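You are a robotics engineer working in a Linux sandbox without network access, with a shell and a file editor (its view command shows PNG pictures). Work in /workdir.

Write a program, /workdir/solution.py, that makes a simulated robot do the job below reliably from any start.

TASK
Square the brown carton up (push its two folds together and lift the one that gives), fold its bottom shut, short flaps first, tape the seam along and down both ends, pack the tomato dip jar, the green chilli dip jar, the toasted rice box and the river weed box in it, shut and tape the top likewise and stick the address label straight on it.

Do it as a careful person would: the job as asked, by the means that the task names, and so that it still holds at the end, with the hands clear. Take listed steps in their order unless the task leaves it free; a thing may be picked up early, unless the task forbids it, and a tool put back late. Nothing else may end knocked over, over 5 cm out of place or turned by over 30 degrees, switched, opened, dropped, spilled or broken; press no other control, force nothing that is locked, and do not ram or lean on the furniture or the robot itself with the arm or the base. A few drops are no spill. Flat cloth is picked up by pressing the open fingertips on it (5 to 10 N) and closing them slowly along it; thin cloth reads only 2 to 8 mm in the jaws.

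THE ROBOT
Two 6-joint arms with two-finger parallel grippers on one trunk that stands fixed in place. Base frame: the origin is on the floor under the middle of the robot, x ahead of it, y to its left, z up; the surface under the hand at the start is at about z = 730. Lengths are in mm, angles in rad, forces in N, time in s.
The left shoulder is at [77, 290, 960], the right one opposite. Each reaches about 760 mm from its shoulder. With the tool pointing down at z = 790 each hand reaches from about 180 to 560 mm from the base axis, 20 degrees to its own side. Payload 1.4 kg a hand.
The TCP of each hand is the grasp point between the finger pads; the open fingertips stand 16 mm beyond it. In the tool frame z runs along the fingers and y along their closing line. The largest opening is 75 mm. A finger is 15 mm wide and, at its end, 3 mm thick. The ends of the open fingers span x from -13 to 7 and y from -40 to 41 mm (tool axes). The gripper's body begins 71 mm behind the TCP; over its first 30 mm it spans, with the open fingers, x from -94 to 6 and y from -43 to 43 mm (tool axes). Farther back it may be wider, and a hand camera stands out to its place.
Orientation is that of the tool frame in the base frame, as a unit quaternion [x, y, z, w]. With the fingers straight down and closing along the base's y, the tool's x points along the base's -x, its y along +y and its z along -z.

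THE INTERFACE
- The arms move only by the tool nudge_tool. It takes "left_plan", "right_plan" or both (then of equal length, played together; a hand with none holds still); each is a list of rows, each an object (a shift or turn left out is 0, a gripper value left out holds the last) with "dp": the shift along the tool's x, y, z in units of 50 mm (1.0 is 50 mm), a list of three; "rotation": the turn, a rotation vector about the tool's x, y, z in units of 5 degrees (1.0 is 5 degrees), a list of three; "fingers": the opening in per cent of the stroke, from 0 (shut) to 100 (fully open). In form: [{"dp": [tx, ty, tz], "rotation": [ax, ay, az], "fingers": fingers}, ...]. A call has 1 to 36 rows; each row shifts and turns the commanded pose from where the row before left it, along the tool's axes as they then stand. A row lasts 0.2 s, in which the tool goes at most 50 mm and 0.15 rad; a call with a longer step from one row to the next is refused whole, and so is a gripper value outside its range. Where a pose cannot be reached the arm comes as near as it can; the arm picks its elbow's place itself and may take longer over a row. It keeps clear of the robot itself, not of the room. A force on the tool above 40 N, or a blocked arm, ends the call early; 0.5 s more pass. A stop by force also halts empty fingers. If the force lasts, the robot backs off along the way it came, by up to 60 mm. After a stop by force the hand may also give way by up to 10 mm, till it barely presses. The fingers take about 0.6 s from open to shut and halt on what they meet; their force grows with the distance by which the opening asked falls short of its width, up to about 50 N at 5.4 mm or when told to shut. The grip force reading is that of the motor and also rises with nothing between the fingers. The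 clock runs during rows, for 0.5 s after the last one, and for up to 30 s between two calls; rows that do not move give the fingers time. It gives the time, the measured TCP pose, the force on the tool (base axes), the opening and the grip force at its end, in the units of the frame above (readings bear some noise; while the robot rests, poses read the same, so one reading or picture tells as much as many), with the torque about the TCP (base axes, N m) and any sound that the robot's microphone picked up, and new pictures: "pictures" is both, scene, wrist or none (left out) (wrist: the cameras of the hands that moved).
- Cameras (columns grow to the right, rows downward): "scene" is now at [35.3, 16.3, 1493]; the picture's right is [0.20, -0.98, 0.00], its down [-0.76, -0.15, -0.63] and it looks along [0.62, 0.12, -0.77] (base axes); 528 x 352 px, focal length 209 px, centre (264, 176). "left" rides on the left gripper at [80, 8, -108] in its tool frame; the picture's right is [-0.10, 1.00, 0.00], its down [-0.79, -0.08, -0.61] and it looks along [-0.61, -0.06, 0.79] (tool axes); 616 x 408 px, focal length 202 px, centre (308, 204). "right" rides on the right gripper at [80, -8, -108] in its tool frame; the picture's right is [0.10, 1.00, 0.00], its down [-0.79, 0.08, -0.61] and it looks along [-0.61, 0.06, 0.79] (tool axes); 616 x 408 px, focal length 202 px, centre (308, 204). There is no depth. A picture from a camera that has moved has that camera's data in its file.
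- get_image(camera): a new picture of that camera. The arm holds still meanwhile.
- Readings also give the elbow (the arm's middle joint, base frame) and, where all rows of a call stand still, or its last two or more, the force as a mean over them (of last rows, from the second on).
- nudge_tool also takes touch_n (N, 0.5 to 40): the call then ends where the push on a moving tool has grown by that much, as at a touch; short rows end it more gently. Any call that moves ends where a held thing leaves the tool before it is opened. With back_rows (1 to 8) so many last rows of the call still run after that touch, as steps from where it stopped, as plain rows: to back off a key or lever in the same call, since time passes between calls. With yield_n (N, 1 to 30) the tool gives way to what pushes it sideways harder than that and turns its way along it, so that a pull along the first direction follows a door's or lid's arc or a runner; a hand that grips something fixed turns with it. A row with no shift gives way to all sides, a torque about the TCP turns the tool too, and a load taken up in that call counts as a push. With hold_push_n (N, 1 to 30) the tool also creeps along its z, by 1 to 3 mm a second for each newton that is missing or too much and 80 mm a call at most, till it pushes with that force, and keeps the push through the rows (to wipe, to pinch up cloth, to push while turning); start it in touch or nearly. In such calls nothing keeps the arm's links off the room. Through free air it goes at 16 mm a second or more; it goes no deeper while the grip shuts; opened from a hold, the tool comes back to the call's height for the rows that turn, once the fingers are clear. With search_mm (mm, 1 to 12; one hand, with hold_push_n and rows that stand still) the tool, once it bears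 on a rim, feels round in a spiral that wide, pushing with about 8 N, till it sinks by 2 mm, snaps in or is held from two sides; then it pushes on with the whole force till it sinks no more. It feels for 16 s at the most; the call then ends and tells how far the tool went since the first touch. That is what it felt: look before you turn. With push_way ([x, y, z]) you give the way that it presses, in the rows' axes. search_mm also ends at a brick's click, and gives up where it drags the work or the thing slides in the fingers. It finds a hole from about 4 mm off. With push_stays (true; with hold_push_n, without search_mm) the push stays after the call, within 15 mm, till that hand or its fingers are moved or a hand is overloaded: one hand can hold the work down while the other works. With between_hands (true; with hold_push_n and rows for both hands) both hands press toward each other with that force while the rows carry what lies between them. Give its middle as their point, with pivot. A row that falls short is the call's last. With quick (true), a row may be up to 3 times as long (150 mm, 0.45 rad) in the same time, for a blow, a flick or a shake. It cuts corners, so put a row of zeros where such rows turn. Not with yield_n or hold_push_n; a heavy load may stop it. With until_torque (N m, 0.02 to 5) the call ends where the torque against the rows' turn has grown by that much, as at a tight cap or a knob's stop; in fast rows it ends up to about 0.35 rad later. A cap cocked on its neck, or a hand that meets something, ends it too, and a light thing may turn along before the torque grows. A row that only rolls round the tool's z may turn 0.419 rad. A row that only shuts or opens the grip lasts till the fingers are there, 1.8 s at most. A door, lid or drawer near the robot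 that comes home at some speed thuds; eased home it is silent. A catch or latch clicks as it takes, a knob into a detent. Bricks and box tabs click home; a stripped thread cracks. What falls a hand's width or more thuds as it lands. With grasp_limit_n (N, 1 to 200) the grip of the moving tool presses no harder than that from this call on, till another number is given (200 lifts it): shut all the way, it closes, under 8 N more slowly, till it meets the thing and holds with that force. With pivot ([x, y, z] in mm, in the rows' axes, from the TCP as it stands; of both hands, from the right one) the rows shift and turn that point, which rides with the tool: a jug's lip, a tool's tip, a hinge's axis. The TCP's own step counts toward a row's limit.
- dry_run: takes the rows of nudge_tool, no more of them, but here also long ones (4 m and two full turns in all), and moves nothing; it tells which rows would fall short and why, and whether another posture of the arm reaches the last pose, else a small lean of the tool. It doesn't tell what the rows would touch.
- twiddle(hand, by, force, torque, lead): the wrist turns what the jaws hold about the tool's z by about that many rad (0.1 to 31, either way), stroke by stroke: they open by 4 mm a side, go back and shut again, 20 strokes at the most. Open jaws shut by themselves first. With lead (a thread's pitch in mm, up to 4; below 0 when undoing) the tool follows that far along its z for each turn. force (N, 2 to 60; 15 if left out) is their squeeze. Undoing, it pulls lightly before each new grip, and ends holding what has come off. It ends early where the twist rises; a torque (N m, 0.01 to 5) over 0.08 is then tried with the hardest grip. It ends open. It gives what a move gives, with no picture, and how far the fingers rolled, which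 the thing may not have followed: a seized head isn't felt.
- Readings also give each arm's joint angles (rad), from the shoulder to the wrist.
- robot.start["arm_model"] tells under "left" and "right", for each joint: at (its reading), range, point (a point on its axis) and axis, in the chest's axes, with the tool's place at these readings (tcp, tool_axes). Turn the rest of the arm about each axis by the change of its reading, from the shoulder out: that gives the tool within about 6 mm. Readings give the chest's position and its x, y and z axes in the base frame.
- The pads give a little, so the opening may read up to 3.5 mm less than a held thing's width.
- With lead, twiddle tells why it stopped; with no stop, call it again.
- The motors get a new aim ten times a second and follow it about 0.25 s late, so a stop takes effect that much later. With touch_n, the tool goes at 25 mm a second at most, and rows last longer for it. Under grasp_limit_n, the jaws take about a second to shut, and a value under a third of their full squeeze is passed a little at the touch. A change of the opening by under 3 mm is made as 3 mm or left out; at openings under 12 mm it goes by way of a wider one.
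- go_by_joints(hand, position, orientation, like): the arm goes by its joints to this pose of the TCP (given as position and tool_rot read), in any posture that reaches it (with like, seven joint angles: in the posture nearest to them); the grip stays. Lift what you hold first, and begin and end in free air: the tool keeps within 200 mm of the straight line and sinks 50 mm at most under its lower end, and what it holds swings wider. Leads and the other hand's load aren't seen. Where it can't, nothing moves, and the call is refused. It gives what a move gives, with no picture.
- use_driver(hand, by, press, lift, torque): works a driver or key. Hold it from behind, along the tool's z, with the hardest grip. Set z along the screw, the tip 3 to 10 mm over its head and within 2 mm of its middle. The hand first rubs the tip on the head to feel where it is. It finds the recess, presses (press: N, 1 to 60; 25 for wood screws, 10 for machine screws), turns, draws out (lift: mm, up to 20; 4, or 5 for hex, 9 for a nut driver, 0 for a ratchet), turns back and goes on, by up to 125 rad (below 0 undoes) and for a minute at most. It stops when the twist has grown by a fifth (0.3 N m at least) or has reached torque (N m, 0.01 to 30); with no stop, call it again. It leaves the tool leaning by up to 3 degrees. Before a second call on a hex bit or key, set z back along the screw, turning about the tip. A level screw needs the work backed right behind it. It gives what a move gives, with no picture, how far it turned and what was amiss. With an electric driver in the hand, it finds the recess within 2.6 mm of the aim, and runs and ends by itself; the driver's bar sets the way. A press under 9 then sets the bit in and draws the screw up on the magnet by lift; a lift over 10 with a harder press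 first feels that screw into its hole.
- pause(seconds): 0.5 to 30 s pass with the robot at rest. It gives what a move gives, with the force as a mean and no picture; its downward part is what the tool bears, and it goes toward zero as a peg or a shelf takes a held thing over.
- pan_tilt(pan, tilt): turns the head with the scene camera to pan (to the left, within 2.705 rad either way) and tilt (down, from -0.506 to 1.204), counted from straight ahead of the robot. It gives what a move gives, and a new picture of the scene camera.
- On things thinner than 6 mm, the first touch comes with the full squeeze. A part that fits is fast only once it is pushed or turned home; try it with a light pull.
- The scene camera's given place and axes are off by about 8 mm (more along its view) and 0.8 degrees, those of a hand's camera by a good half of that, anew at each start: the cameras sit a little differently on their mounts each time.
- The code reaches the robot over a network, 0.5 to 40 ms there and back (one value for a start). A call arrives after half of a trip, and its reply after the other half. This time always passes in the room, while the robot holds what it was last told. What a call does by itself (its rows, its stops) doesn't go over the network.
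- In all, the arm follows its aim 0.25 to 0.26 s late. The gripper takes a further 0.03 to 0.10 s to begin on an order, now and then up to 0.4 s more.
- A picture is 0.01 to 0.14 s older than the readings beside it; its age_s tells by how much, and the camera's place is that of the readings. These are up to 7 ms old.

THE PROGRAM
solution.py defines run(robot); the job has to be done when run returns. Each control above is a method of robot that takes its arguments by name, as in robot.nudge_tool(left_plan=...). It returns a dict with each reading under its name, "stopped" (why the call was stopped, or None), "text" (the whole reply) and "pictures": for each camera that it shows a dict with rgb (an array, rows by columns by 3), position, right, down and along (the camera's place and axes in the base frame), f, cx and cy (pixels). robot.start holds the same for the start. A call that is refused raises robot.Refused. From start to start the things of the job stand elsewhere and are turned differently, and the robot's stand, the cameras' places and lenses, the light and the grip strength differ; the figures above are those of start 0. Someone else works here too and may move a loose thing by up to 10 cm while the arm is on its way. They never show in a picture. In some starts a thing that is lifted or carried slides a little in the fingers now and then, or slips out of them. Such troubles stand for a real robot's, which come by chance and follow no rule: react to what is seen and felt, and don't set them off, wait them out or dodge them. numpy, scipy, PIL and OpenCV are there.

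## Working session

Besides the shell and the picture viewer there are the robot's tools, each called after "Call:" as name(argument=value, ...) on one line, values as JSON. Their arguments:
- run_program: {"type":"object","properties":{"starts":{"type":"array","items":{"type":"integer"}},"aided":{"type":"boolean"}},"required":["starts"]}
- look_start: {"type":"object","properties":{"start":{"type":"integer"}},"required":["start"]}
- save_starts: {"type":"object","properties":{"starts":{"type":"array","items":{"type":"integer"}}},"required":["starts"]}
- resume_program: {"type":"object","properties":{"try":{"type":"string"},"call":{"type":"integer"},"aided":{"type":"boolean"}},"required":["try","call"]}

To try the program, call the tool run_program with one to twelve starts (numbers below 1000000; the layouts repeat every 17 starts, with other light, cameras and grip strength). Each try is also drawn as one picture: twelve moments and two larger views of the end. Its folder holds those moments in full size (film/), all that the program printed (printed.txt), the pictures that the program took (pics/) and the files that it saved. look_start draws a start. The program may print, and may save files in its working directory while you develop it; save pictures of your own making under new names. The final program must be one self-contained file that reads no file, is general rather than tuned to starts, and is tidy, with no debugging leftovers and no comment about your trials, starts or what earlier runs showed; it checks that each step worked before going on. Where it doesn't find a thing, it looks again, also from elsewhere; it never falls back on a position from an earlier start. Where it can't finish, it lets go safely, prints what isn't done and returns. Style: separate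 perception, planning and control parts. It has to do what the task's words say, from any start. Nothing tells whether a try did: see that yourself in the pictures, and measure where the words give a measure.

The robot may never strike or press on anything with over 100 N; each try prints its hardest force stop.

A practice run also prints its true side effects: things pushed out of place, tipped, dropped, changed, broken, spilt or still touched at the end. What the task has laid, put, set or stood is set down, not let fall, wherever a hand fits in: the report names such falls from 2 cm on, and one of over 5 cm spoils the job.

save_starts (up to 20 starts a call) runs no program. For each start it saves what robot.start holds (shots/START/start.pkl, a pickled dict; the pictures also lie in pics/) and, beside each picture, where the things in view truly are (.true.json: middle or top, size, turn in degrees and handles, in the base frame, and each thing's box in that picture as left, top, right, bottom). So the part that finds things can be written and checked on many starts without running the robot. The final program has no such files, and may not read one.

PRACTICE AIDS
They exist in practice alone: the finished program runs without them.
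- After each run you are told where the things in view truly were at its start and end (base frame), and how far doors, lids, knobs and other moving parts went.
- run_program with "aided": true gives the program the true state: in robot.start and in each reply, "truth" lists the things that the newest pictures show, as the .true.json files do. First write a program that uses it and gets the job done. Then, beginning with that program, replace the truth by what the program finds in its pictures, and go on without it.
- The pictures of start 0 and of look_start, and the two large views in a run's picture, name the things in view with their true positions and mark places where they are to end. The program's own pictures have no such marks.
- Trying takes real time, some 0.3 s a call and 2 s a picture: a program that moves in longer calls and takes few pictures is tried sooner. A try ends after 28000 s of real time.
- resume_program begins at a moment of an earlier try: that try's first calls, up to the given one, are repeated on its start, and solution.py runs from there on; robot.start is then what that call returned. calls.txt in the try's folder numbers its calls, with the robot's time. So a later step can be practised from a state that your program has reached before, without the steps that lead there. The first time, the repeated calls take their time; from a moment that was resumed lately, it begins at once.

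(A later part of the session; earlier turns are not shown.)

```bash
cd /workdir; cat src/00*.py src/10_geometry.py
```

```text
import cv2
import numpy as np
from scipy.ndimage import map_coordinates
from scipy.spatial.transform import Rotation

# ======================================================================
# Geometry: poses, the arm's kinematics and the shapes of the things
# ======================================================================

TABLE = 730.0
X, Y, Z = np.eye(3)


class Trouble(Exception):
    """A step did not work."""


def vec(*values):
    return np.array(values, float)


def norm(v):
    return np.linalg.norm(v, axis=-1)


def unit(v):
    return np.asarray(v, float) / norm(v)[..., None]


def cross(a, b):
    return a[..., [1, 2, 0]] * b[..., [2, 0, 1]] - a[..., [2, 0, 1]] * b[..., [1, 2, 0]]


def apply(R, v):
    v = np.asarray(v, float)
    return v @ R.T if R.ndim == 2 else (R @ v[..., None])[..., 0]


def about(axis, radians):
    """Rotations about one of the three coordinate axes."""
    R = np.zeros(np.shape(radians) + (3, 3))
    i, j = (axis + 1) % 3, (axis + 2) % 3
    R[..., axis, axis] = 1
    R[..., i, i] = R[..., j, j] = np.cos(radians)
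    R[..., j, i] = np.sin(radians)
    R[..., i, j] = -R[..., j, i]
    return R


def rx(degrees):
    return about(0, np.radians(degrees))


def ry(degrees):
    return about(1, np.radians(degrees))


def rz(degrees):
    return about(2, np.radians(degrees))


def sin(degrees):
    return np.sin(np.radians(degrees))


def cos(degrees):
    return np.cos(np.radians(degrees))


def exp_rot(v):
    return Rotation.from_rotvec(np.reshape(v, (-1, 3))).as_matrix().reshape(np.shape(v) + (3,))


def log_rot(R):
    return Rotation.from_matrix(R).as_rotvec()


def wrap(degrees, period=360):
    return (degrees + period / 2) % period - period / 2


def heading(v):
    return np.degrees(np.arctan2(v[..., 1], v[..., 0]))


def axes(z, x):
    """The frame whose z is given and whose x is nearest to the given one."""
    z = unit(z)
    x = unit(x - z * (x * z).sum(-1, keepdims=True))
    return np.stack(np.broadcast_arrays(x, cross(z, x), z), -1)


def down(yaw=0, pitch=0, roll=0):
    """Fingers down, pitched forward, headed by yaw and rolled about themselves."""
    return rz(yaw) @ ry(-pitch) @ np.diag([-1.0, 1, -1]) @ rz(roll)


def grid(*ranges):
    """All combinations of the values, as one flat array for each range."""
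    return [g.ravel().astype(float) for g in np.meshgrid(*ranges, indexing="ij")]


class Pose:
    """A place and an orientation, or an array of them."""

    def __init__(self, p=(0, 0, 0), R=np.eye(3)):
        p, R = np.asarray(p, float), np.asarray(R, float)
        if p.shape[:-1] != R.shape[:-2]:
            shape = np.broadcast_shapes(p.shape[:-1], R.shape[:-2])
            p, R = np.broadcast_to(p, shape + (3,)), np.broadcast_to(R, shape + (3, 3))
        self.p, self.R = p, R

    @staticmethod
    def stack(poses, axis=0):
        return Pose(np.stack(np.broadcast_arrays(*[pose.p for pose in poses]), axis),
                    np.stack(np.broadcast_arrays(*[pose.R for pose in poses]), axis))

    def __mul__(self, other):
        return Pose(self(other.p), self.R @ other.R)

    def __call__(self, points):
        return apply(self.R, points) + self.p

    def __getitem__(self, index):
        return Pose(self.p[index], self.R[index])

    def __len__(self):
        return len(self.p)

    def inverse(self):
        R = np.swapaxes(self.R, -1, -2)
        return Pose(-apply(R, self.p), R)

    def local(self, points):
        return apply(np.swapaxes(self.R, -1, -2), points - self.p)

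    def moved(self, shift):
        return Pose(self.p + shift, self.R)

    def backed(self, distance):
        """Drawn back along its own z."""
        return self.moved(-distance * self.R[..., 2])

    def turned(self, R, centre):
        return Pose(centre + apply(R, self.p - centre), R @ self.R)

    def towards(self, other, part):
        part = np.asarray(part, float)[..., None]
        return Pose(self.p + (other.p - self.p) * part,
                    self.R @ exp_rot(log_rot(self.R.T @ other.R) * part))

    def gap(self, other):
        """Distance in mm and angle in radians to another pose."""
        cosine = ((self.R * other.R).sum((-1, -2)) - 1) / 2
        return norm(other.p - self.p), np.arccos(np.clip(cosine, -1, 1))


def on_table(x, y, yaw, height=0.0):
    return Pose(np.stack(np.broadcast_arrays(x, y, TABLE + height), -1), rz(yaw))


FINGERTIP = vec(0, 0, 16)


def tip_pose(point, R, tip=FINGERTIP):
    """The tool pose that puts a point of the tool at a place."""
    return Pose(point - apply(R, tip), R)


class Chain:
    """An arm's kinematics as its motors tell them."""
    JOINTS = [0, 1, 3, 4, 5, 6]
    SHOULDER, UPPER, FORE, WRIST, HAND = 20.0, 264.0, vec(245, 0, 60), 74.0, vec(44, 0, 166.3)
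    TOOL = np.array([[0.0, 0, 1], [0, 1, 0], [-1, 0, 0]])

    def __init__(self, name, model):
        self.side = 1 if name == "right" else -1
        self.base = vec(60, -300 * self.side, 960)
        self.low, self.high = np.array(model["range"])[self.JOINTS].T

    def links(self, q):
        """The tool's pose, and a point and the direction of each joint's axis."""
        q = np.moveaxis(q, -1, 0)
        yaw = about(2, self.side * q[0])
        upper = yaw @ about(1, q[1])
        fore = upper @ about(1, q[2] - np.pi / 2)
        link = fore @ about(1, q[3])
        wrist = link @ about(2, self.side * (np.pi / 2 - q[4]))
        tool = wrist @ about(0, self.side * q[5]) @ self.TOOL
        points = self.base + np.cumsum(np.stack(
            [0 * yaw[..., 0], self.SHOULDER * yaw[..., 0], self.UPPER * upper[..., 2],
             fore @ self.FORE, self.WRIST * link[..., 0], 0 * yaw[..., 0]], -2), -2)
        directions = np.stack([self.side * yaw[..., 2], yaw[..., 1], yaw[..., 1], yaw[..., 1],
                               -self.side * link[..., 2], self.side * wrist[..., 0]], -2)
        return Pose(points[..., 5, :] + tool @ self.HAND, tool), points, directions

    def forward(self, q):
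        return self.links(q)[0]

    def inverse(self, pose):
        """Joint angles for poses, regardless of their ranges, and the reach that is to spare."""
        wrist = pose(-self.HAND) - self.base
        yaw = np.arctan2(wrist[..., 1], wrist[..., 0])
        R = about(2, -yaw) @ pose.R @ self.TOOL.T
        pitch = np.arctan2(-R[..., 2, 0], R[..., 0, 0])
        swing = np.arcsin(np.clip(R[..., 1, 0], -1, 1))
        roll = np.arctan2(-R[..., 1, 2], R[..., 1, 1])
        ahead = norm(wrist[..., :2]) - self.SHOULDER - self.WRIST * np.cos(pitch)
        up = wrist[..., 2] + self.WRIST * np.sin(pitch)
        span, fore = np.hypot(ahead, up), norm(self.FORE)
        bend = np.arccos(np.clip((span ** 2 - self.UPPER ** 2 - fore ** 2) / (2 * self.UPPER * fore), -1, 1))
        shoulder = np.arctan2(ahead, up) - np.arctan2(fore * np.sin(bend), self.UPPER + fore * np.cos(bend))
        elbow = bend + np.arctan2(self.FORE[2], self.FORE[0])
        q = [self.side * yaw, shoulder, elbow, pitch - shoulder - elbow + np.pi / 2,
             np.pi / 2 - self.side * swing, self.side * roll]
        return np.stack(q, -1), self.UPPER + fore - span


class ArmModel:
    """The true arm: the chain with its calibration, its flex and its camera's mount."""
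    STIFFNESS = vec(80, 80, 80, 10.5, 10.5, 10.5)
    FLEX = 0.15 / STIFFNESS
    GIVE = 1 / STIFFNESS + FLEX
    SAG = np.radians([0, 0.3, 0.4, 1.0, 1.0, 0])
    SPREAD = np.concatenate([np.radians([0.6, 0.5, 0.9, 3.5, 2.5, 1.3]), [20] * 3,
                             [4] * 3, np.radians([0.6] * 3)])

    def __init__(self, chain, mount):
        self.chain, self.given_mount = chain, mount
        self.calibration = np.zeros(15)

    def sag(self, q):
        tool, points, directions = self.chain.links(q)
        hand, forearm = tool((-40, 0, -110))[..., None, :], points[..., 2:4, :].mean(-2, keepdims=True)
        lever = -cross(directions, hand - points)[..., 2]
        lever[..., :3] -= cross(directions, forearm - points)[..., :3, 2]
        return self.SAG * lever / 300

    def true_joints(self, q_read):
        return q_read + self.calibration[:6] + self.sag(q_read)

    def read_joints(self, q):
        return q - self.calibration[:6] - self.sag(q)

    def links(self, q):
        tool, points, directions = self.chain.links(q)
        shift = self.calibration[6:9]
        return tool.moved(shift), points + shift, directions

    def forward(self, q):
        return self.links(q)[0]

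    def inverse(self, pose):
        """Joint angles for poses, and how far (rad) they stay within the arm's limits."""
        q, spare = self.chain.inverse(pose.moved(-self.calibration[6:9]))
        return q, np.minimum(self.margin(q), spare / 80)

    def margin(self, q):
        offset = self.calibration[:6]
        return np.minimum(q - self.chain.low - np.maximum(offset, 0),
                          self.chain.high + np.minimum(offset, 0) - q).min(-1)

    def torques(self, q, force, at=(0, 0, 0)):
        """Joint torques with which a point of the tool exerts a force."""
        tool, points, directions = self.links(q)
        return cross(directions, tool(at)[..., None, :] - points) @ np.asarray(force, float) / 1000

    def mount(self, calibration=None):
        c = self.calibration if calibration is None else calibration
        return self.given_mount * Pose(c[9:12], exp_rot(c[12:15]))

    def camera(self, q_sagged, calibration):
        tool = self.chain.forward(q_sagged + calibration[:6]).moved(calibration[6:9])
        return tool * self.mount(calibration)


class Solid:
    """A box, or an upright cylinder, about the origin of its pose."""

    def __init__(self, pose, size, cylinder=False):
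        self.pose, self.half, self.cylinder = pose, vec(*size) / 2, cylinder

    def placed(self, pose):
        return Solid(pose * self.pose, 2 * self.half, self.cylinder)

    def distance(self, points):
        local = np.abs(self.pose.local(points))
        if self.cylinder:
            local[..., 0], local[..., 1] = np.hypot(local[..., 0], local[..., 1]), 0
        beyond = local - self.half
        return norm(np.maximum(beyond, 0)) + np.minimum(beyond.max(-1), 0)

    def balls(self, spacing=30):
        """Balls (x, y, z, radius) that stand in for the solid while it is carried."""
        radius = min(self.half.min(), spacing / 2)
        points = np.column_stack(grid(*[np.linspace(radius - h, h - radius, 1 + int(np.ceil(
            2 * (h - radius) / spacing))) for h in self.half]))
        if self.cylinder:
            points[:, :2] *= np.minimum(1, (self.half[0] - radius) / (norm(points[:, :2]) + 1e-6))[:, None]
        return np.column_stack([self.pose(points), np.full(len(points), radius)])


class Carton:
    """The carton's shape. Its frame lies in the middle of the squared walls: x runs
    from the left wall to the right, y from the bottom to the top, z from front to back."""
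    LENGTH, WIDTH, CARD, FLAP = 210.0, 150.0, 3.5, 75.0
    HINGE = {"front": 48.0, "right": 44.5, "back": 48.0, "left": 44.5}
    ENDS = {"bottom": -1, "top": 1}
    HALF = vec(LENGTH / 2 + CARD, 48 + CARD / 2, WIDTH / 2 + CARD)

    def __init__(self, pose, shear=90.0):
        self.pose, self.shear = pose, shear
        self.flaps = {(wall, end): 0.0 for wall in self.HINGE for end in self.ENDS}

    def copy(self, pose=None, shear=None):
        other = Carton(self.pose if pose is None else pose, self.shear if shear is None else shear)
        other.flaps = dict(self.flaps)
        return other

    def corners(self):
        """The four upright creases: front left, front right, back right, back left."""
        a, b = vec(-self.LENGTH / 2, 0, -self.WIDTH / 2), vec(self.LENGTH / 2, 0, -self.WIDTH / 2)
        side = self.WIDTH * vec(cos(self.shear), 0, sin(self.shear))
        return [a, b, b + side, a + side]

    def wall(self, name):
        """A wall's frame in the carton's: x along it, y up it, z inward. Also its length."""
        corners, i = self.corners(), list(self.HINGE).index(name)
        a, b = corners[i], corners[(i + 1) % 4]
        R = axes(cross(b - a, Y), b - a)
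        return Pose((a + b) / 2 - R[:, 2] * self.CARD / 2, R), norm(b - a)

    def flap(self, name, end, angle=None):
        """A flap's frame in the carton's: at its hinge, y out along it, z to its inner face."""
        angle = self.flaps[name, end] if angle is None else angle
        sign = self.ENDS[end]
        hinge = Pose((0, sign * self.HINGE[name], 0), rz(90 - 90 * sign) @ rx(angle))
        return self.wall(name)[0] * hinge

    def panels(self):
        """The twelve boards as solids in the carton's frame."""
        panels = {}
        for name, hinge in self.HINGE.items():
            frame, length = self.wall(name)
            panels[name, "wall"] = Solid(frame, (length, 2 * hinge, self.CARD))
            for end in self.ENDS:
                panels[name, end] = Solid(self.flap(name, end) * Pose((0, self.FLAP / 2, 0)),
                                          (length - 2 * self.CARD, self.FLAP, self.CARD))
        return panels

    def solids(self):
        return [panel.placed(self.pose) for panel in self.panels().values()]


class Gun:
    """The tape gun. Its frame is under its middle as it lies, x toward its head."""
    ROLL, ROLL_RADIUS = vec(41, 10, 29), 52.5
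    ROLLER, ROLLER_RADIUS = vec(142, -50, 29), 12.0
    HANDLE = vec(-87, -16, 29)
    WEIGHT, BALANCE = 4.3, vec(30, -5, 25)
    SOLIDS = [Solid(Pose(ROLL), (105, 105, 56), True), Solid(Pose(HANDLE), (134, 22, 36)),
              Solid(Pose(ROLLER), (24, 24, 56), True), Solid(Pose((118, -26, 29), rz(-55)), (50, 20, 56)),
              Solid(Pose((0, -3, 3)), (70, 50, 6))]cat: 'src/00*.py': No such file or directory
```

```bash
cd /workdir; cat src/20_perception.py src/30_planning.py
```

```text
# ======================================================================
# Perception
# ======================================================================

class View:
    """One picture, with the camera's pose (x right, y down, z ahead)."""

    def __init__(self, name, picture):
        self.name, self.rgb = name, np.asarray(picture["rgb"])
        self.f, self.centre = picture["f"], vec(picture["cx"], picture["cy"])
        R = np.array([picture["right"], picture["down"], picture["along"]], float).T
        self.given = Pose(picture["position"], Rotation.from_matrix(R).as_matrix())
        self.pose, self.q, self.tool, self.opening = self.given, None, None, None
        self.cache = {}

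    def project(self, points, pose=None):
        local = (pose or self.pose).local(points)
        depth = local[..., 2]
        return local[..., :2] / np.maximum(depth, 1)[..., None] * self.f + self.centre, depth

    def rays(self, pixels):
        flat = (np.asarray(pixels, float) - self.centre) / self.f
        return np.concatenate([flat, np.ones_like(flat[..., :1])], -1) @ self.pose.R.T

    def at_height(self, pixels, z):
        rays = self.rays(pixels)
        return self.pose.p + rays * ((z - self.pose.p[2]) / rays[..., 2:])

    def sample(self, image, pixels, order=1, outside=np.nan):
        return map_coordinates(image, [pixels[..., 1] - 0.5, pixels[..., 0] - 0.5],
                               order=order, cval=outside)

    def cached(self, key, make):
        if key not in self.cache:
            self.cache[key] = make()
        return self.cache[key]

    def warmth(self):
        """Red over green and blue: high on lit card, low on all around it."""
        return self.cached("warmth", lambda: cv2.GaussianBlur(
            self.rgb.astype(np.float32) @ np.float32([1, -0.5, -0.5]), (0, 0), 0.7))

    def hands(self):
        """Where the dark grey grippers may be in the picture."""
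        def make():
            rgb = self.rgb.astype(np.float32)
            dark = (rgb.max(2) < 80) & (rgb.max(2) - rgb.min(2) < 16)
            dark = cv2.morphologyEx(dark.astype(np.uint8), cv2.MORPH_OPEN, np.ones((6, 6)))
            return cv2.dilate(dark, np.ones((9, 9)))
        return self.cached("hands", make)


class Edges:
    """Points on edges, with each edge's direction and the side that is outside."""

    def __init__(self, points, along, outward):
        self.points, self.along, self.outward = points, along, outward

    @staticmethod
    def of_segments(segments, spacing=4.0):
        rows = []
        for a, b, outward in segments:
            a, b = vec(*a), vec(*b)
            count = max(2, int(np.linalg.norm(b - a) / spacing))
            rows += [(p, unit(b - a), outward) for p in np.linspace(a, b, count)]
        return Edges(*np.array(rows, float).transpose(1, 0, 2))

    def placed(self, pose):
        return Edges(pose(self.points), self.along @ pose.R.T, self.outward @ pose.R.T)

    def subset(self, keep):
        return Edges(self.points[keep], self.along[keep], self.outward[keep])


def edge_normals(view, pose, edges):
    pixels, depth = view.project(edges.points, pose)
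    along = view.project(edges.points + edges.along, pose)[0] - pixels
    normals = along[:, ::-1] * (1, -1) / np.maximum(np.linalg.norm(along, axis=1), 1e-6)[:, None]
    outward = view.project(edges.points + edges.outward, pose)[0] - pixels
    normals *= np.where((outward * normals).sum(1) < 0, -1, 1)[:, None]
    return pixels, normals, depth


def strongest_step(steps, offsets):
    """Place and height of each row's peak, between samples."""
    rows = np.arange(len(steps))
    k = np.clip(steps.argmax(1), 1, len(offsets) - 2)
    a, b, c = steps[rows, k - 1], steps[rows, k], steps[rows, k + 1]
    return offsets[k] + 0.25 * np.clip((a - c) / np.minimum(a - 2 * b + c, -1e-6), -2, 2), b


def find_warm_edges(view, pose, edges, reach):
    """Seek, across each edge, the place where lit card ends."""
    pixels, normals, depth = edge_normals(view, pose, edges)
    offsets = np.arange(-reach - 1, reach + 1.01, 0.5)
    line = pixels[:, None] + offsets[None, :, None] * normals[:, None]
    profile = view.sample(view.warmth(), line)
    steps = np.nan_to_num(profile[:, :-4] - profile[:, 4:])
    steps *= view.sample(view.hands(), line[:, 2:-2], 0, 1) == 0
    shift, height = strongest_step(steps, offsets[2:-2])
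    return pixels + shift[:, None] * normals, normals, (height > 14) & (depth > 30)


def pixel_gradients(view, pose, points, normals):
    """How a point's picture moves along its normal as the point moves in the room."""
    local = pose.local(points)
    depth = np.maximum(local[:, 2:], 1)
    along = -(normals * local[:, :2]).sum(1, keepdims=True) / depth
    return np.hstack([normals, along]) * view.f / depth @ pose.R.T


def camera_jacobian(pose, points, gradients):
    """Derivatives by the camera's shift and turn, both in base axes."""
    return np.hstack([-gradients, -cross(points - pose.p, gradients)])


def twist(before, after):
    return np.concatenate([after.p - before.p, log_rot(after.R @ before.R.T)])


def twisted(pose, change):
    return Pose(pose.p + change[:3], exp_rot(change[3:]) @ pose.R)


def flat_outline():
    """The outline of the flat carton's upper face, in the carton's frame."""
    segments = [((-105, -40, 7), (-105, 40, 7), -X), ((255, -44, 12.4), (255, 44, 12.4), X)]
    for s in (1, -1):
        segments += [((-101.5, s * 52, 7), (-101.5, s * 116, 7), -X),
                     ((251.5, s * 52, 12.4), (251.5, s * 119, 12.4), X),
                     ((52, s * 123.5, 12.4), (247, s * 123.5, 12.4), s * Y),
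                     ((-97, s * 120, 7.3), (38, s * 120, 12.2), s * Y)]
    return Edges.of_segments(segments)


def match_outline(view, edges, spread, reaches):
    """Shift and turn one camera till known edges fit its picture.

    Returns the camera's pose and the edge points with where they were found.
    """
    change, prior = np.zeros(6), np.diag(1 / spread ** 2)
    for reach in reaches:
        targets, normals, found = find_warm_edges(view, twisted(view.pose, change), edges, reach)
        for _ in range(4):
            pose = twisted(view.pose, change)
            errors = ((view.project(edges.points, pose)[0] - targets) * normals).sum(1)
            J = camera_jacobian(pose, edges.points, pixel_gradients(view, pose, edges.points, normals))
            weights = found / (1 + (errors / max(0.5, reach / 5)) ** 2) * (0.03 if reach > 10 else 2)
            change -= np.linalg.solve(J.T @ (J * weights[:, None]) + prior,
                                      J.T @ (weights * errors) + prior @ change)
    return twisted(view.pose, change), targets, normals, found, found & (np.abs(errors) < 1)


def shut_fingertip(view):
    """The pixel of the shut fingers' tip, or None."""
    guess = view.project(view.tool((5, 0, 16)))[0].astype(int)
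    left, top = guess - (22, 22)
    patch = view.rgb[top:top + 56, left:left + 45].astype(np.float32).max(2)
    finger = np.percentile(patch[-6:], 15)
    ground = np.median(patch[:12])
    if ground < finger + 50 or np.percentile(patch[:8], 2) < (ground + finger) / 2:
        return None
    cover = np.clip((ground - patch) / (ground - finger), 0, 1)
    count, labels = cv2.connectedComponents((cover > 0.5).astype(np.uint8))
    blob = labels == labels[-1, np.argmax(cv2.blur(cover, (9, 1))[-1])]
    row = np.argmax(blob.any(1))
    if not 6 < row < 42 or blob[row + 8].sum() > 16:
        return None
    columns = np.nonzero(blob[row + 1:row + 7])[1]
    column = int(round(columns.mean()))
    return vec(left + columns.mean() + 0.5, top + row + 2 - cover[row - 2:row + 2, column].sum())


class Calibration:
    """Fits both arms' errors and all cameras' mounts to views of the flat carton."""
    SCENE_SPREAD = np.concatenate([[6, 6, 14], np.radians([0.8] * 3)])
    VIEW_SPREAD = np.concatenate([[0.7] * 3, np.radians([0.15] * 3)])
    SEEN_TIP = vec(5.0, 0, 16)

    def __init__(self, models):
        self.models, self.scene = models, np.zeros(6)
        self.slices = {"left": slice(0, 15), "right": slice(15, 30), "scene": slice(30, 36)}

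    def camera(self, view, values=None):
        if view.name == "scene":
            values = self.scene if values is None else values
            return view.given * Pose(values[:3], exp_rot(values[3:]))
        model = self.models[view.name]
        return model.camera(view.q, model.calibration if values is None else values)

    def fit(self, views, place):
        """Calibrate; place is the carton's (x, y, yaw). Returns it and the usable views' count."""
        outline = flat_outline()
        tips = {hand: [shut_fingertip(v) for v in views if v.name == hand and v.opening < 1]
                for hand in self.models}
        x = np.concatenate([self.models["left"].calibration, self.models["right"].calibration,
                            self.scene, place])
        for rough in (True, False, False):
            edges, matches = outline.placed(on_table(*x[36:])), []
            for view in views:
                view.pose = self.camera(view)
                if rough:
                    match = match_outline(view, edges, vec(15, 15, 15, 0.06, 0.06, 0.06),
                                          (40, 30, 20, 12, 8, 5, 3, 3))
                else:
                    match = match_outline(view, edges, vec(3, 3, 3, 0.01, 0.01, 0.01), (8, 5, 3, 3))
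                _, targets, normals, found, good = match
                if good.sum() > max(50, 0.8 * found.sum()):
                    matches.append((view, outline.points[good], targets[good], normals[good]))
            for _ in range(5):
                x -= self.step(x, matches, tips)
            for hand, model in self.models.items():
                model.calibration = x[self.slices[hand]].copy()
            self.scene = x[self.slices["scene"]].copy()
        return x[36:], {name: sum(m[0].name == name for m in matches) for name in self.slices}

    def step(self, x, matches, tips):
        spread = np.concatenate([ArmModel.SPREAD, ArmModel.SPREAD, self.SCENE_SPREAD])
        H = np.diag(np.concatenate([1 / spread ** 2, [1e-6] * 3]))
        g = np.concatenate([x[:36] / spread ** 2, np.zeros(3)])
        carton = on_table(*x[36:])
        for view, local, targets, normals in matches:
            part = self.slices[view.name]
            pose, points = self.camera(view, x[part]), carton(local)
            errors = ((view.project(points, pose)[0] - targets) * normals).sum(1)
            gradients = pixel_gradients(view, pose, points, normals)
            by_camera = camera_jacobian(pose, points, gradients)
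            J = np.zeros((len(points), len(x)))
            J[:, part] = by_camera @ self.derivative(
                lambda values: twist(pose, self.camera(view, values)), x[part])
            J[:, 36:38] = gradients[:, :2]
            J[:, 38] = np.radians(cross(points - carton.p, gradients)[:, 2])
            noise = by_camera * self.VIEW_SPREAD
            W = np.linalg.inv(noise @ noise.T + 0.6 ** 2 * np.eye(len(points)))
            W /= 1 + max(0, errors @ W @ errors / len(points) - 0.5)
            H += J.T @ W @ J
            g += J.T @ W @ errors
        for hand, model in self.models.items():
            part = self.slices[hand]
            found = [tip for tip in tips[hand] if tip is not None]
            view = next((m[0] for m in matches if m[0].name == hand), None)

            def extra(values):
                home = vec(0, 0.45, 1.45, 1.25, 1.57, 0)
                shift = model.chain.forward(home + values[:6]).p - model.chain.forward(home).p
                errors = (shift + values[6:9]) / 4
                if view is None or len(found) < 2:
                    return errors
                pixel = view.project(self.SEEN_TIP, model.mount(values))[0]
                return np.concatenate([errors, (pixel - np.median(found, 0)) / 0.7])
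            J = self.derivative(extra, x[part])
            H[part, part] += J.T @ J
            g[part] += J.T @ extra(x[part])
        return np.linalg.solve(H, g)

    @staticmethod
    def derivative(function, values, h=1e-4):
        at = function(values)
        return np.array([(function(values + h * e) - at) / h for e in np.eye(len(values))]).T


# ======================================================================
# Planning
# ======================================================================

def hand_balls(opening):
    """Balls (x, y, z, radius) that fill the gripper, in the tool's frame; fingertips first."""
    balls = []
    for z, xs, out, radius in ((13, (-9, 2), 1.5, 3), (4, (-14, -6, 2), 1.5, 4), (-10, (-25, -12, 0), 2, 6),
                               (-28, (-44, -24, -3), 5, 9), (-55, (-80, -57, -33, -8), 11, 14)):
        balls += [(x, side * (opening / 2 + out), z, radius) for side in (1, -1) for x in xs]
    balls += [(x, y, -84, 16) for x in (-80, -56, -32, -8) for y in (-29, 0, 29)]
    balls += [(-44, 0, z, 31) for z in (-115, -140, -170)]
    balls += [(x, 0, -118, 10) for x in (0, 25, 50)] + [(86, 0, -116, 24)]
    return np.array(balls, float)


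TIP_BALLS, FINGER_BALLS = 10, 22
ARM_RADII = vec(34, 44, 36, 36, 38, 40, 58, 42, 42)


def body_balls(model, q, opening, held=None):
    """Centres and radii of the balls that fill an arm and what it holds."""
    tool, points, directions = model.links(q)
    hand = hand_balls(opening)
    hand = hand if held is None else np.vstack([hand, held])
    centres = tool.p[..., None, :] + hand[:, :3] @ np.swapaxes(tool.R, -1, -2)
    shoulder, elbow, wrist, swivel = np.moveaxis(points[..., 1:5, :], -2, 0)
    arm = [swivel - 68 * model.chain.side * directions[..., 4, :]]
    arm += [wrist + (elbow - wrist) * part for part in (0, 0.2, 0.4, 0.6, 0.8, 1)]
    arm += [elbow + (shoulder - elbow) * part for part in (0.3, 0.6)]
    return np.concatenate([centres, np.stack(arm, -2)], -2), np.concatenate([hand[:, 3], ARM_RADII])


def distance_to(solids, centres, radii):
    """The least distance of each set of balls from some solids."""
    least = np.full(centres.shape[:-2], 200.0)
    low, high = centres.min(tuple(range(centres.ndim - 1))), centres.max(tuple(range(centres.ndim - 1)))
    for solid in solids:
        reach = np.abs(solid.pose.R) @ solid.half + 120
        if (solid.pose.p + reach > low).all() and (solid.pose.p - reach < high).all():
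            least = np.minimum(least, (solid.distance(centres) - radii).min(-1))
    return least


def distance_between(first, second):
    """The least distance between two sets of balls."""
    (a, a_radii), (b, b_radii) = first, second
    squares = (a ** 2).sum(-1)[..., None] + (b ** 2).sum(-1)[..., None, :] - 2 * a @ np.swapaxes(b, -1, -2)
    return (np.sqrt(np.maximum(squares, 0)) - a_radii[:, None] - b_radii).min((-1, -2))


class Space:
    """The room as one arm finds it.

    The whole arm keeps off the solids, and off the balls of the other arm. The first
    few balls of the fingers, and what the hand holds, may touch what is near."""
    FLOOR = Solid(Pose((900, 0, TABLE - 100)), (1400, 2400, 200))
    TRUNK = Solid(Pose((-20, 0, 1100)), (200, 200, 1000), True)

    def __init__(self, model, opening, solids, near=(), other=None, held=None, free_balls=TIP_BALLS):
        self.model, self.opening, self.other, self.held = model, opening, other, held
        self.solids, self.near, self.free_balls = [self.TRUNK, *solids], list(near), free_balls

    def balls(self, q):
        return body_balls(self.model, q, self.opening, self.held)

    def clearance(self, q):
        centres, radii = self.balls(q)
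        least = distance_to(self.solids, centres, radii)
        if self.near:
            rest = np.r_[self.free_balls:len(hand_balls(0)), -len(ARM_RADII):0]
            least = np.minimum(least, distance_to(self.near, centres[..., rest, :], radii[rest]))
        if self.other is not None:
            least = np.minimum(least, distance_between((centres, radii), self.other) - 10)
        return least

    def rate(self, paths, enough=15.0, supple=0.25):
        """Merit of each row of tool poses: 1 if roomy, under 0 if it collides or is out of reach."""
        q, margin = self.model.inverse(paths)
        merit = np.minimum(margin.min(1) / supple, 1)
        merit[np.abs(np.diff(q, axis=1)).max((1, 2), initial=0) > 2.0] = -1
        for part in np.array_split(np.nonzero(merit > 0)[0], 1 + (merit > 0).sum() * q.shape[1] // 400):
            if len(part):
                merit[part] = np.minimum(merit[part], self.clearance(q[part]).min(1) / enough)
        return merit

    def best(self, paths, cost=0.0, **options):
        """The index of the best of several paths."""
        merit = self.rate(paths, **options)
        if merit.max() <= 0:
            raise Trouble("no way for the hand was found")
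        return int(np.argmax(np.where(merit > 0, merit - cost, -np.inf)))

    def passable(self, a, b, floor):
        count = 2 + int(np.abs((b - a) * vec(500, 500, 400, 260, 200, 110)).sum() / 22)
        q = np.linspace(a, b, count)
        return (self.clearance(q) >= floor(q)).all()

    def route(self, start, goal, margin=18.0):
        """Joint waypoints from start to goal through free air."""
        ends = np.array([start, goal])
        places, slack = self.model.forward(ends), np.minimum(self.clearance(ends), margin) - 1.5

        def floor(q):
            length, angle = places.gap(self.model.forward(q)[:, None])
            return np.minimum(margin, (slack + 0.1 * (length + 100 * angle)).min(1))

        if self.passable(start, goal, floor):
            return [goal]
        random = np.random.default_rng(0)
        for spread in np.repeat([0.2, 0.35, 0.5, 0.8], 2):
            via = start + (goal - start) * random.uniform(0.2, 0.8, (60, 1)) + random.normal(0, spread, (60, 6))
            via = via[(self.model.margin(via) > 0.05) & (self.clearance(via) > margin)]
            for q in via[np.argsort(norm(via - start) + norm(via - goal))][:8]:
                if self.passable(start, q, floor) and self.passable(q, goal, floor):
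                    return [q, goal]
        return self.shortened(self.grow_trees(start, goal, floor, random), floor)

    def grow_trees(self, start, goal, floor, random):
        trees = [([start], [None]), ([goal], [None])]
        low = np.maximum(np.minimum(start, goal) - 0.9, self.model.chain.low + 0.1)
        high = np.minimum(np.maximum(start, goal) + 0.9, self.model.chain.high - 0.1)

        def extend(tree, target, step):
            nodes, parents = tree
            i = int(np.argmin(norm(np.array(nodes) - target)))
            q = nodes[i] + (target - nodes[i]) * min(1, step / (norm(target - nodes[i]) + 1e-9))
            if not self.passable(nodes[i], q, floor):
                return False
            nodes.append(q)
            parents.append(i)
            return True

        def branch(tree):
            i, way = len(tree[0]) - 1, []
            while i is not None:
                way.append(tree[0][i])
                i = tree[1][i]
            return way

        for n in range(1500):
            one, other = trees[n % 2], trees[1 - n % 2]
            if extend(one, random.uniform(low, high), 0.4) and extend(other, one[0][-1], 9):
                return branch(trees[0])[::-1] + branch(trees[1])[1:]
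        raise Trouble("no free way for the arm was found")

    def shortened(self, way, floor):
        short, i = [], 0
        while i < len(way) - 1:
            i = next(j for j in range(len(way) - 1, i, -1) if j == i + 1 or self.passable(way[i], way[j], floor))
            short.append(way[i])
        return short
```

```bash
cd /workdir; cat src/40_control.py devh.py fake.py x.py; cat last.sh lib.py
```

```text
# ======================================================================
# Control
# ======================================================================

class Arm:
    """One arm's state: what it was told, and where it truly is."""

    def __init__(self, name, start):
        self.name = name
        chain = Chain(name, start["arm_model"][name])
        reading = self.reading(start)
        self.model = ArmModel(chain, reading.inverse() * View(name, start["pictures"][name]).given)
        self.read(start)
        self.fingers = 100 * min(1, self.width / 75)
        self.load, self.held = (0.0, np.zeros(3)), None
        self.forget_command()

    def reading(self, reply):
        rotation = Rotation.from_quat(reply[self.name + "_tool_rot"]).as_matrix()
        return Pose(reply[self.name + "_position"], rotation)

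    def read(self, reply):
        chain = self.model.chain
        q = np.array(reply[self.name + "_joint angles"])[chain.JOINTS]
        self.read_pose = self.reading(reply)
        self.q_read = q + np.clip(chain.inverse(self.read_pose)[0] - q, -0.001, 0.001)
        self.force = np.array(reply[self.name + "_ft_force"], float)
        self.width = reply[self.name + "_grip_width"]

    def forget_command(self):
        """Take the arm's present place for its command."""
        self.command, self.q_command = self.read_pose, self.q_read
        self.q_goal = self.model.true_joints(self.q_read)
        self.lead = np.zeros(6)
        self.trim = np.zeros(6)

    def carrying(self, q):
        """How far the joints must lead to bear what the hand holds."""
        weight, at = self.load
        return self.model.torques(q, weight * Z, at) * self.model.GIVE if weight else 0

    @property
    def q_flexed(self):
        """The read joints, with the links' flex under the present load."""
        model = self.model
        load = (self.q_command - self.q_read) * model.STIFFNESS
        load -= np.clip(load, -0.04 * model.STIFFNESS ** 0.6, 0.04 * model.STIFFNESS ** 0.6)
        return self.q_read + model.sag(self.q_read) - load * model.FLEX

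    @property
    def q(self):
        return self.q_flexed + self.model.calibration[:6]

    @property
    def pose(self):
        return self.model.forward(self.q)

    @property
    def goal(self):
        return self.model.forward(self.q_goal)

    @property
    def lag(self):
        """From where the tool is to where it should be."""
        return self.goal.p - self.pose.p


class Go:
    """A waypoint: a pose or joint angles, the opening in mm, and a force to exert."""

    def __init__(self, to=None, opening=None, push=None, at=FINGERTIP):
        self.to, self.opening, self.push, self.at = to, opening, push, at


class Rig:
    """Moves the arms in true coordinates and takes calibrated pictures."""

    def __init__(self, robot):
        self.robot = robot
        self.left, self.right = Arm("left", robot.start), Arm("right", robot.start)
        self.arms = {"left": self.left, "right": self.right}
        self.calibration = Calibration({name: arm.model for name, arm in self.arms.items()})

    def call(self, control, **arguments):
        try:
            reply = getattr(self.robot, control)(**arguments)
        except self.robot.Refused as refusal:
            raise Trouble(f"the robot refused a call: {refusal}") from None
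        if "left_position" in reply:
            for arm in self.arms.values():
                arm.read(reply)
        return reply

    def look(self, camera):
        view = View(camera, self.call("get_image", camera=camera)["pictures"][camera])
        if camera in self.arms:
            arm = self.arms[camera]
            view.q, view.tool, view.opening = arm.q_flexed, arm.pose, arm.width
        view.pose = self.calibration.camera(view)
        return view

    def move(self, left=None, right=None, speed=150, spin=0.6, rest=0, **options):
        """Lead one or both arms through waypoints together. Returns why it stopped, if it did."""
        ways = {arm: way if isinstance(way, list) else [way]
                for arm, way in ((self.left, left), (self.right, right)) if way is not None}
        steps = {arm: [(arm.q_goal, arm.lead, arm.fingers)] for arm in ways}
        for i in range(max(map(len, ways.values()))):
            legs = {arm: way[i] if i < len(way) else Go() for arm, way in ways.items()}
            legs = {arm: leg if isinstance(leg, Go) else Go(leg) for arm, leg in legs.items()}
            count = max(self.rows_needed(arm, steps[arm][-1], leg, speed / 5, spin / 5)
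                        for arm, leg in legs.items())
            for arm, leg in legs.items():
                steps[arm] += self.interpolate(arm, steps[arm][-1], leg, count)
        steps = {arm: rows[1:] + rows[-1:] * rest for arm, rows in steps.items()}
        for first in range(0, len(next(iter(steps.values()))), 36):
            stopped = self.play({arm: rows[first:first + 36] for arm, rows in steps.items()}, options)
            if stopped:
                return stopped
        return None

    @staticmethod
    def lead_for(arm, q, leg, lead):
        if leg.push is None:
            return lead
        return arm.model.torques(q, leg.push, leg.at) * arm.model.GIVE

    @staticmethod
    def joints_along(arm, q, leg, parts):
        if leg.to is None:
            return np.tile(q, (len(parts), 1))
        if isinstance(leg.to, np.ndarray):
            return q + (leg.to - q) * parts[:, None]
        joints, margin = arm.model.inverse(arm.model.forward(q).towards(leg.to, parts))
        if margin[parts > 0].min() < -0.08:
            raise Trouble(f"the {arm.name} hand cannot reach a place")
        return joints

    def rows_needed(self, arm, before, leg, shift, angle):
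        q, lead, _ = before
        parts = np.linspace(0, 1, 9)
        joints = self.joints_along(arm, q, leg, parts)
        joints = joints + lead + (self.lead_for(arm, joints, leg, lead) - lead) * parts[:, None]
        poses = arm.model.forward(joints)
        length, turned = 8 * np.max(poses[:-1].gap(poses[1:]), 1)
        swing = 8 * np.abs(np.diff(joints, axis=0)).max()
        return max(1, int(np.ceil(max(length / shift, turned / angle, swing / 0.25) - 1e-6)))

    def interpolate(self, arm, before, leg, count):
        q, lead, fingers = before
        if leg.opening is not None:
            fingers = float(np.clip(leg.opening / 0.75, 0, 100))
        parts = np.arange(1, count + 1) / count
        joints = self.joints_along(arm, q, leg, parts)
        leads = lead + (self.lead_for(arm, joints, leg, lead) - lead) * parts[:, None]
        return [(q, lead, fingers) for q, lead in zip(joints, leads)]

    def play(self, steps, options):
        plans, ends = {}, {}
        for arm, rows in steps.items():
            plan, command, fingers, chain = [], arm.command, arm.fingers, arm.model.chain
            for q, lead, opening in rows:
                q_command = np.clip(arm.model.read_joints(q) + lead + arm.carrying(q) + arm.trim,
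                                    chain.low + 0.003, chain.high - 0.003)
                pose = chain.forward(q_command)
                length, angle = command.gap(pose)
                pose = command.towards(pose, min(1, 49 / (length + 1e-6), 0.148 / (angle + 1e-6)))
                step = command.inverse() * pose
                plan.append({"dp": (step.p / 50).tolist(),
                             "rotation": (np.degrees(log_rot(step.R)) / 5).tolist()})
                if opening != fingers:
                    plan[-1]["fingers"] = fingers = opening
                command = pose
            plans[arm.name + "_plan"], ends[arm] = plan, (command, q_command, *rows[-1])
        reply = self.call("nudge_tool", **plans, **options)
        for arm, end in ends.items():
            arm.command, arm.q_command, arm.q_goal, arm.lead, arm.fingers = end
            if reply["stopped"]:
                arm.forget_command()
        return reply["stopped"]

    def settle(self, *arms, within=1.0, tries=3):
        """In free air, make up for friction and load till the tools are at their goals."""
        for _ in range(tries):
            late = [arm for arm in arms if np.linalg.norm(arm.lag) > within]
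            if not late:
                return
            for arm in late:
                arm.trim = np.clip(arm.trim + 0.9 * (arm.q_goal - arm.q), -0.2, 0.2)
            self.move(**{arm.name: Go() for arm in late})

    def grip(self, arm, opening, **options):
        return self.move(**{arm.name: Go(opening=opening)}, rest=1, **options)


# ---------------------------------------------------------------- dev only
import pickle, copy, os, time, traceback
np.set_printoptions(precision=1, suppress=True, linewidth=200)
KEEP = ("command", "q_command", "q_goal", "lead", "trim", "fingers", "load", "held")


def plain(o):
    if isinstance(o, Pose): return ("Pose", o.p, o.R)
    if isinstance(o, dict): return {k: plain(v) for k, v in o.items()}
    if isinstance(o, (list, tuple)): return type(o)(plain(v) for v in o)
    if hasattr(o, "__dict__") and type(o).__name__ in globals(): return ("Obj", type(o).__name__, plain(vars(o)))
    return copy.deepcopy(o)


def unplain(o):
    if isinstance(o, tuple) and len(o) == 3 and isinstance(o[0], str) and o[0] == "Pose": return Pose(o[1], o[2])
    if isinstance(o, tuple) and len(o) == 3 and isinstance(o[0], str) and o[0] == "Obj":
        x = object.__new__(globals()[o[1]]); vars(x).update(unplain(o[2])); return x
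    if isinstance(o, dict): return {k: unplain(v) for k, v in o.items()}
    if isinstance(o, (list, tuple)): return type(o)(unplain(v) for v in o)
    return o


class DevRig(Rig):
    """resume = (try, call) or None"""
    def __init__(self, robot, resume=None):
        self.S = int(os.getcwd().split("start")[-1].split("/")[0]) if "start" in os.getcwd() else START
        self.T, self.n, self.snaps, self.views, self.mem, self.truths = {}, 0, {}, [], {}, []
        real = robot.start
        if resume:
            old = pickle.load(open(f"/workdir/runs/{resume[0]}/snaps.pkl", "rb"))
            robot.start = old["start"]
        self.start0 = robot.start
        super().__init__(robot)
        robot.start = real
        self.gauge = Pose()
        if resume:
            self.n = resume[1] if resume[1] is not None else max(k for k in old if k != "start")
            self.snaps = {k: v for k, v in old.items() if k != "start" and k <= self.n}
            s = unplain(old[self.n])
            for h, a in self.arms.items():
                vars(a).update(s[h]); a.model.calibration = s["cal"][h]
                if "left_position" in real: a.read(real)
                else: vars(a).update(s["read" + h])
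            self.calibration.scene, self.gauge, self.mem, self.T = s["cal"]["scene"], s["gauge"], s["mem"], s["T"]
        self.took(real)

    def load_calibration(self):
        c = pickle.load(open(f"/workdir/calib{self.S}.pkl", "rb"))
        for h, a in self.arms.items():
            a.model.calibration = c[h]; a.forget_command()
        self.calibration.scene = c["scene"]
        self.gauge = on_table(*c["place"]) * on_table(*c["true"]).inverse()
        return on_table(*c["place"])

    def snap(self):
        s = {h: {k: getattr(a, k) for k in KEEP} for h, a in self.arms.items()}
        s.update({"read" + h: {k: getattr(a, k) for k in ("read_pose", "q_read", "force", "width")} for h, a in self.arms.items()})
        s.update(cal={"scene": self.calibration.scene, **{h: a.model.calibration for h, a in self.arms.items()}}, gauge=self.gauge, mem=self.mem, T=self.T)
        self.snaps[self.n] = plain(s)

    def took(self, r):
        self.last = r
        if r.get("truth"):
            self.T = dict(self.T, **{t["name"]: t for t in r["truth"]}); self.seen = {t["name"]: t for t in r["truth"]}
        for l in r["text"].split("\n"):
            if l and not l.startswith(("stopped", "taken", "time", "left_", "right_", "chest", "head", "pictures", "left joints", "right joints", "truth")): print("   >>", l[:200])
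        if r.get("stopped"): print("   STOP", r["stopped"][:160])

    def call(self, control, **k):
        if self.n not in self.snaps: self.snap()
        r = super().call(control, **k); self.n += 1; self.took(r)
        return r

    def look(self, camera):
        v = super().look(camera)
        d = {k: x for k, x in vars(v).items() if k != "cache"}
        self.views.append(plain(dict(d, n=self.n, truth=self.last.get("truth"), gauge=self.gauge)))
        return v

    def state(self, tag="", frame=None, arms=None):
        o = f"[{self.n}] {tag}"
        for a in arms or self.arms.values():
            p = a.pose(FINGERTIP); lag = a.goal(FINGERTIP) - p; F = a.force
            if frame: p, lag, F = frame.local(p), lag @ frame.R, F @ frame.R
            o += f" | {a.name[0].upper()} tip{p} lag{lag} F{F.round(0)} w{a.width:.1f}"
        print(o)

    def carton(self, *more):
        o, e = "   ", ""
        for k, t in sorted(self.seen.items()):
            if k == "brown carton": o += f"C{self.gauge(t['centre']).round(0)} yaw{t['yaw']} tilt{t['tilt']} "
            elif k == "brown carton inside": continue
            elif k.startswith("brown carton"):
                w = k.split(); o += w[2][0].upper() + w[3][0] + f"={t['now']:.0f} "
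            elif any(m in k for m in more): e += f"\n   {k}:{ {a: b for a, b in t.items() if a not in ('name', 'box')} } "
        print(o + e)

    def peek(self, *more, cam="scene"):
        self.look(cam); self.carton(*more)

    def save(self):
        self.snap()
        pickle.dump(dict(self.snaps, start=self.start0), open("snaps.pkl", "wb"))
        pickle.dump(self.views, open("views.pkl", "wb"))
        print("calls", self.n)

    def wrench(self, a, at=(0, 0, 0)):
        tool, points, directions = a.model.links(a.q)
        J = np.hstack([cross(directions, tool(at) - points) / 1000, directions])
        return np.linalg.solve(J, (a.q_command - a.q_read) * a.model.STIFFNESS)

    def true_carton(self):
        c = Carton(Pose()); T = {tuple(k.split()[2:4]): t for k, t in self.seen.items() if k.startswith("brown carton") and "inside" not in k}
        old = {tuple(k.split()[2:4]): t for k, t in self.T.items() if k.startswith("brown carton") and "inside" not in k}
        for k, t in dict(old, **{}).items():
            if k in c.flaps: c.flaps[k] = t["now"]
        for src in (old, T):
            for k, t in src.items():
                if k[1:] == ("wall",): c.shear = 180 - t["now"] if k[0] == "back" else t["now"]
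        P = c.panels(); A = [P[k or ("front", "wall")].pose.p for k in T]; B = [t["centre"] for t in T.values()]
        for k, t in T.items():
            if k in c.flaps: A.append(c.flap(*k).p); B.append(t["pivot"])
        A, B = np.array(A), np.array(B, float)
        R = Rotation.align_vectors(B - B.mean(0), A - A.mean(0))[0].as_matrix()
        c.pose = self.gauge * Pose(B.mean(0) - R @ A.mean(0), R)
        return c

    def box(self, tag="", cam="scene"):
        self.look(cam); c = self.true_carton(); R = c.pose.R
        print(f"[{self.n}]", tag, "box", c.pose.p.round(0), "X", (100 * R[:, 0]).round(0), "Y", (100 * R[:, 1]).round(0), f"shear {c.shear:.0f}",
              " ".join(f"{w[0].upper()}{e[0]}={a:.0f}" for (w, e), a in c.flaps.items() if abs(a) > 1.5))
        return c

    def things(self):
        out = {}
        for k, t in pickle.load(open("/workdir/things.pkl", "rb"))[self.S % 17].items():
            t = self.T.get(k, t)
            P = self.gauge * Pose(t["centre"], rz(t["yaw"]))
            out[k] = [s.placed(P.moved(-29 * Z)) for s in Gun.SOLIDS] if "gun" in k else [Solid(P, t["size"], "jar" in k or "die" in k)]
        return out

    def space(self, arm, opening=None, carton=None, touch=False, skip=(), other=True, **k):
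        solids = [s for n, ss in self.things().items() if not any(x in n for x in skip) for s in ss]
        near = [Space.FLOOR] + (carton.solids() if carton else [])
        o = self.left if arm is self.right else self.right
        return Space(arm.model, arm.fingers * .75 if opening is None else opening, solids + ([] if touch else near), near if touch else (),
                     body_balls(o.model, o.q_goal, o.fingers * .75, o.held) if other else None, arm.held, **k)

    def go(self, arm, to, opening=None, **k):
        q = to if isinstance(to, np.ndarray) else self.ik(arm, to)
        way = self.space(arm, opening, **k).route(arm.q_goal, q)
        return self.move(**{arm.name: [Go(w, opening) for w in way]}, speed=230, spin=.7)

    def spy(self, arm, target, offset, **k):
        a, t = grid(range(0, 360, 15), (10, 22, 32))
        P = Pose(target + offset, axes(-vec(*offset), vec(1, .01, .02)) @ rz(a) @ rx(-t)) * arm.model.mount().inverse()
        try: i = self.space(arm, **k).best(P[:, None], .2 * np.abs(arm.model.inverse(P)[0] - arm.q_goal).max(1) + np.abs(t - 22) / 100, enough=25)
        except Trouble: return print("!! no view", offset)
        self.go(arm, P[i], **k); return self.look(arm.name)

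    def ik(self, arm, pose):
        q, margin = arm.model.inverse(pose)
        if margin < 0: print("   !! ik", arm.name, pose.p, round(margin, 2), np.round(q, 2).tolist())
        return q


def run(robot):
    b = DevRig(robot, RESUME)
    try: main(b)
    except Exception: traceback.print_exc(file=__import__("sys").stdout)
    finally: b.save()


RESUME = None
START = 5
"""kinematic stand-in: catches errors and unreachable poses before a real run"""
import pickle,os,numpy as np,sys,io,contextlib
os.makedirs('/tmp/fk',exist_ok=True); os.chdir('/tmp/fk')
g={}; exec(compile(open('/workdir/solution.py').read(),'solution.py','exec'),g)
Pose,Rot=g['Pose'],g['Rotation']
S=int(sys.argv[1]) if len(sys.argv)>1 else g['START']; g['START']=S
class F:
    class Refused(Exception): pass
    def __init__(s):
        s.start=pickle.load(open(f'/workdir/shots/{S%17}/start.pkl','rb')); s.r=dict(s.start,stopped=None,text='',truth=None)
        s.A={h:g['Arm'](h,s.start) for h in('left','right')}; s.t=0
        if g['RESUME']:
            old=pickle.load(open(f"/workdir/runs/{g['RESUME'][0]}/snaps.pkl",'rb')); n=g['RESUME'][1] or max(k for k in old if k!='start'); st=g['unplain'](old[n])
            for h,a in s.A.items(): a.command,a.q_command,a.width=st[h]['command'],st[h]['q_command'],st['read'+h]['width']
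            s.r['truth']=list(st['T'].values())
        s.start=dict(s.rep(),arm_model=s.start['arm_model'])
    def rep(s):
        r=dict(s.r)
        for h,a in s.A.items():
            P=a.model.chain.forward(a.q_command); r[h+'_position']=P.p; r[h+'_tool_rot']=Rot.from_matrix(P.R).as_quat(); r[h+'_joint angles']=np.insert(a.q_command,2,0); r[h+'_grip_width']=a.width
        return r
    def nudge_tool(s,**k):
        for h,a in s.A.items():
            for row in k.get(h+'_plan',[]):
                a.command=a.command*Pose(np.array(row['dp'])*50,g['exp_rot'](np.radians(np.array(row['rotation'])*5))); a.q_command=a.model.chain.inverse(a.command)[0]
                if 'fingers' in row: a.width=row['fingers']*.75
        return s.rep()
    def __getattr__(s,n): return lambda **k: s.rep()
o=io.StringIO()
with contextlib.redirect_stdout(o): g['run'](F())
t=o.getvalue()
if len(sys.argv)>2: print(t)
print(t[t.index('Traceback'):] if 'Traceback' in t else 'ok', *[l for l in t.split('\n') if '!!' in l or l.startswith('calls')],sep='\n')
RESUME=('019_start5',52)
def main(b):
    L,R=b.left,b.right
    B=b.gauge*on_table(434,-107,-83,78)      # box centre, lying
    def hands(B,gap,p0=75,F=None):
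        out={}
        for s,h in ((1,'left'),(-1,'right')):
            Rm=B.R@rx(p0)@axes(vec(s*.45,0,-.89),-Y)
            out[h]=Go(tip_pose(B((-s*(110+gap),0,0)),Rm),push=None if F is None else s*F*B.R[:,0]+.4*Z*(F>0))
        return out
    for p0 in (60,75,90,100):
      for a in (0,-45,-90):
        Bn=Pose(B.p+Z*60*(a<0),B.R@rx(a))
        print(p0,a,[(np.round(q,1).tolist(),round(m)) for q,m in [b.arms[h].model.inverse(g.to,vec(0,.8,1.2,.6,1.57,0)) for h,g in hands(Bn,0,p0).items()]])
#!/bin/sh
# last.sh n cols scale [pattern]: montage of the last n pictures of the newest run
d=${D:-$(ls -d runs/*/ | tail -1)}; python mont.py pics/a.png $2 $3 $(ls $d/pics/*$4.png | grep -v /000_ | tail -$1)
import glob,pickle,sys,time
exec(''.join(open(f).read() for f in sorted(glob.glob('/workdir/src/*.py')))+open('/workdir/devh.py').read())
def arms(s=5,cal=True):
    st=pickle.load(open(f'/workdir/shots/{s}/start.pkl','rb')); A={h:Arm(h,st) for h in ('left','right')}
    if cal:
        c=pickle.load(open(f'/workdir/calib{s}.pkl','rb'))
        for h in A: A[h].model.calibration=c[h]
    return A['left'],A['right']
def views(run):
    out=[]
    for d in pickle.load(open(f'/workdir/runs/{run}/views.pkl','rb')):
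        v=object.__new__(View); vars(v).update(unplain(d)); v.cache={}; out.append(v)
    return out
def reach(a,P):
    q,m=a.model.inverse(P,vec(heading(P.p-a.model.chain.points[0])/57.3,.8,1.2,.6,1.57,0))
    return q,m,np.minimum(q-a.model.chain.low,a.model.chain.high-q).min()
def rect(v,F,xr,yr,z=0,sc=3,g=20):
    """picture of view v on plane z of frame F; x right, y up"""
    xs=np.arange(xr[0],xr[1],1/sc); ys=np.arange(yr[1],yr[0],-1/sc)
    P=np.stack([*np.meshgrid(xs,ys),np.full((len(ys),len(xs)),z)],-1)
    uv=(v.project(F(P))[0]-.5).astype(np.float32)
    im=cv2.remap(np.ascontiguousarray(v.rgb[...,::-1]),uv[...,0],uv[...,1],cv2.INTER_CUBIC)
    if not g: return im
    ov=im.copy()
    for x in range(int(np.ceil(xr[0]/g))*g,int(xr[1]),g):
        u=int((x-xr[0])*sc); cv2.line(ov,(u,0),(u,im.shape[0]),(0,255,255),1); cv2.putText(im,str(x),(u+1,10),0,.35,(255,0,0))
    for y in range(int(np.ceil(yr[0]/g))*g,int(yr[1]),g):
        u=int((yr[1]-y)*sc); cv2.line(ov,(0,u),(im.shape[1],u),(0,255,255),1); cv2.putText(im,str(y),(0,u-1),0,.35,(255,0,0))
    return cv2.addWeighted(ov,.25,im,.75,0)
```

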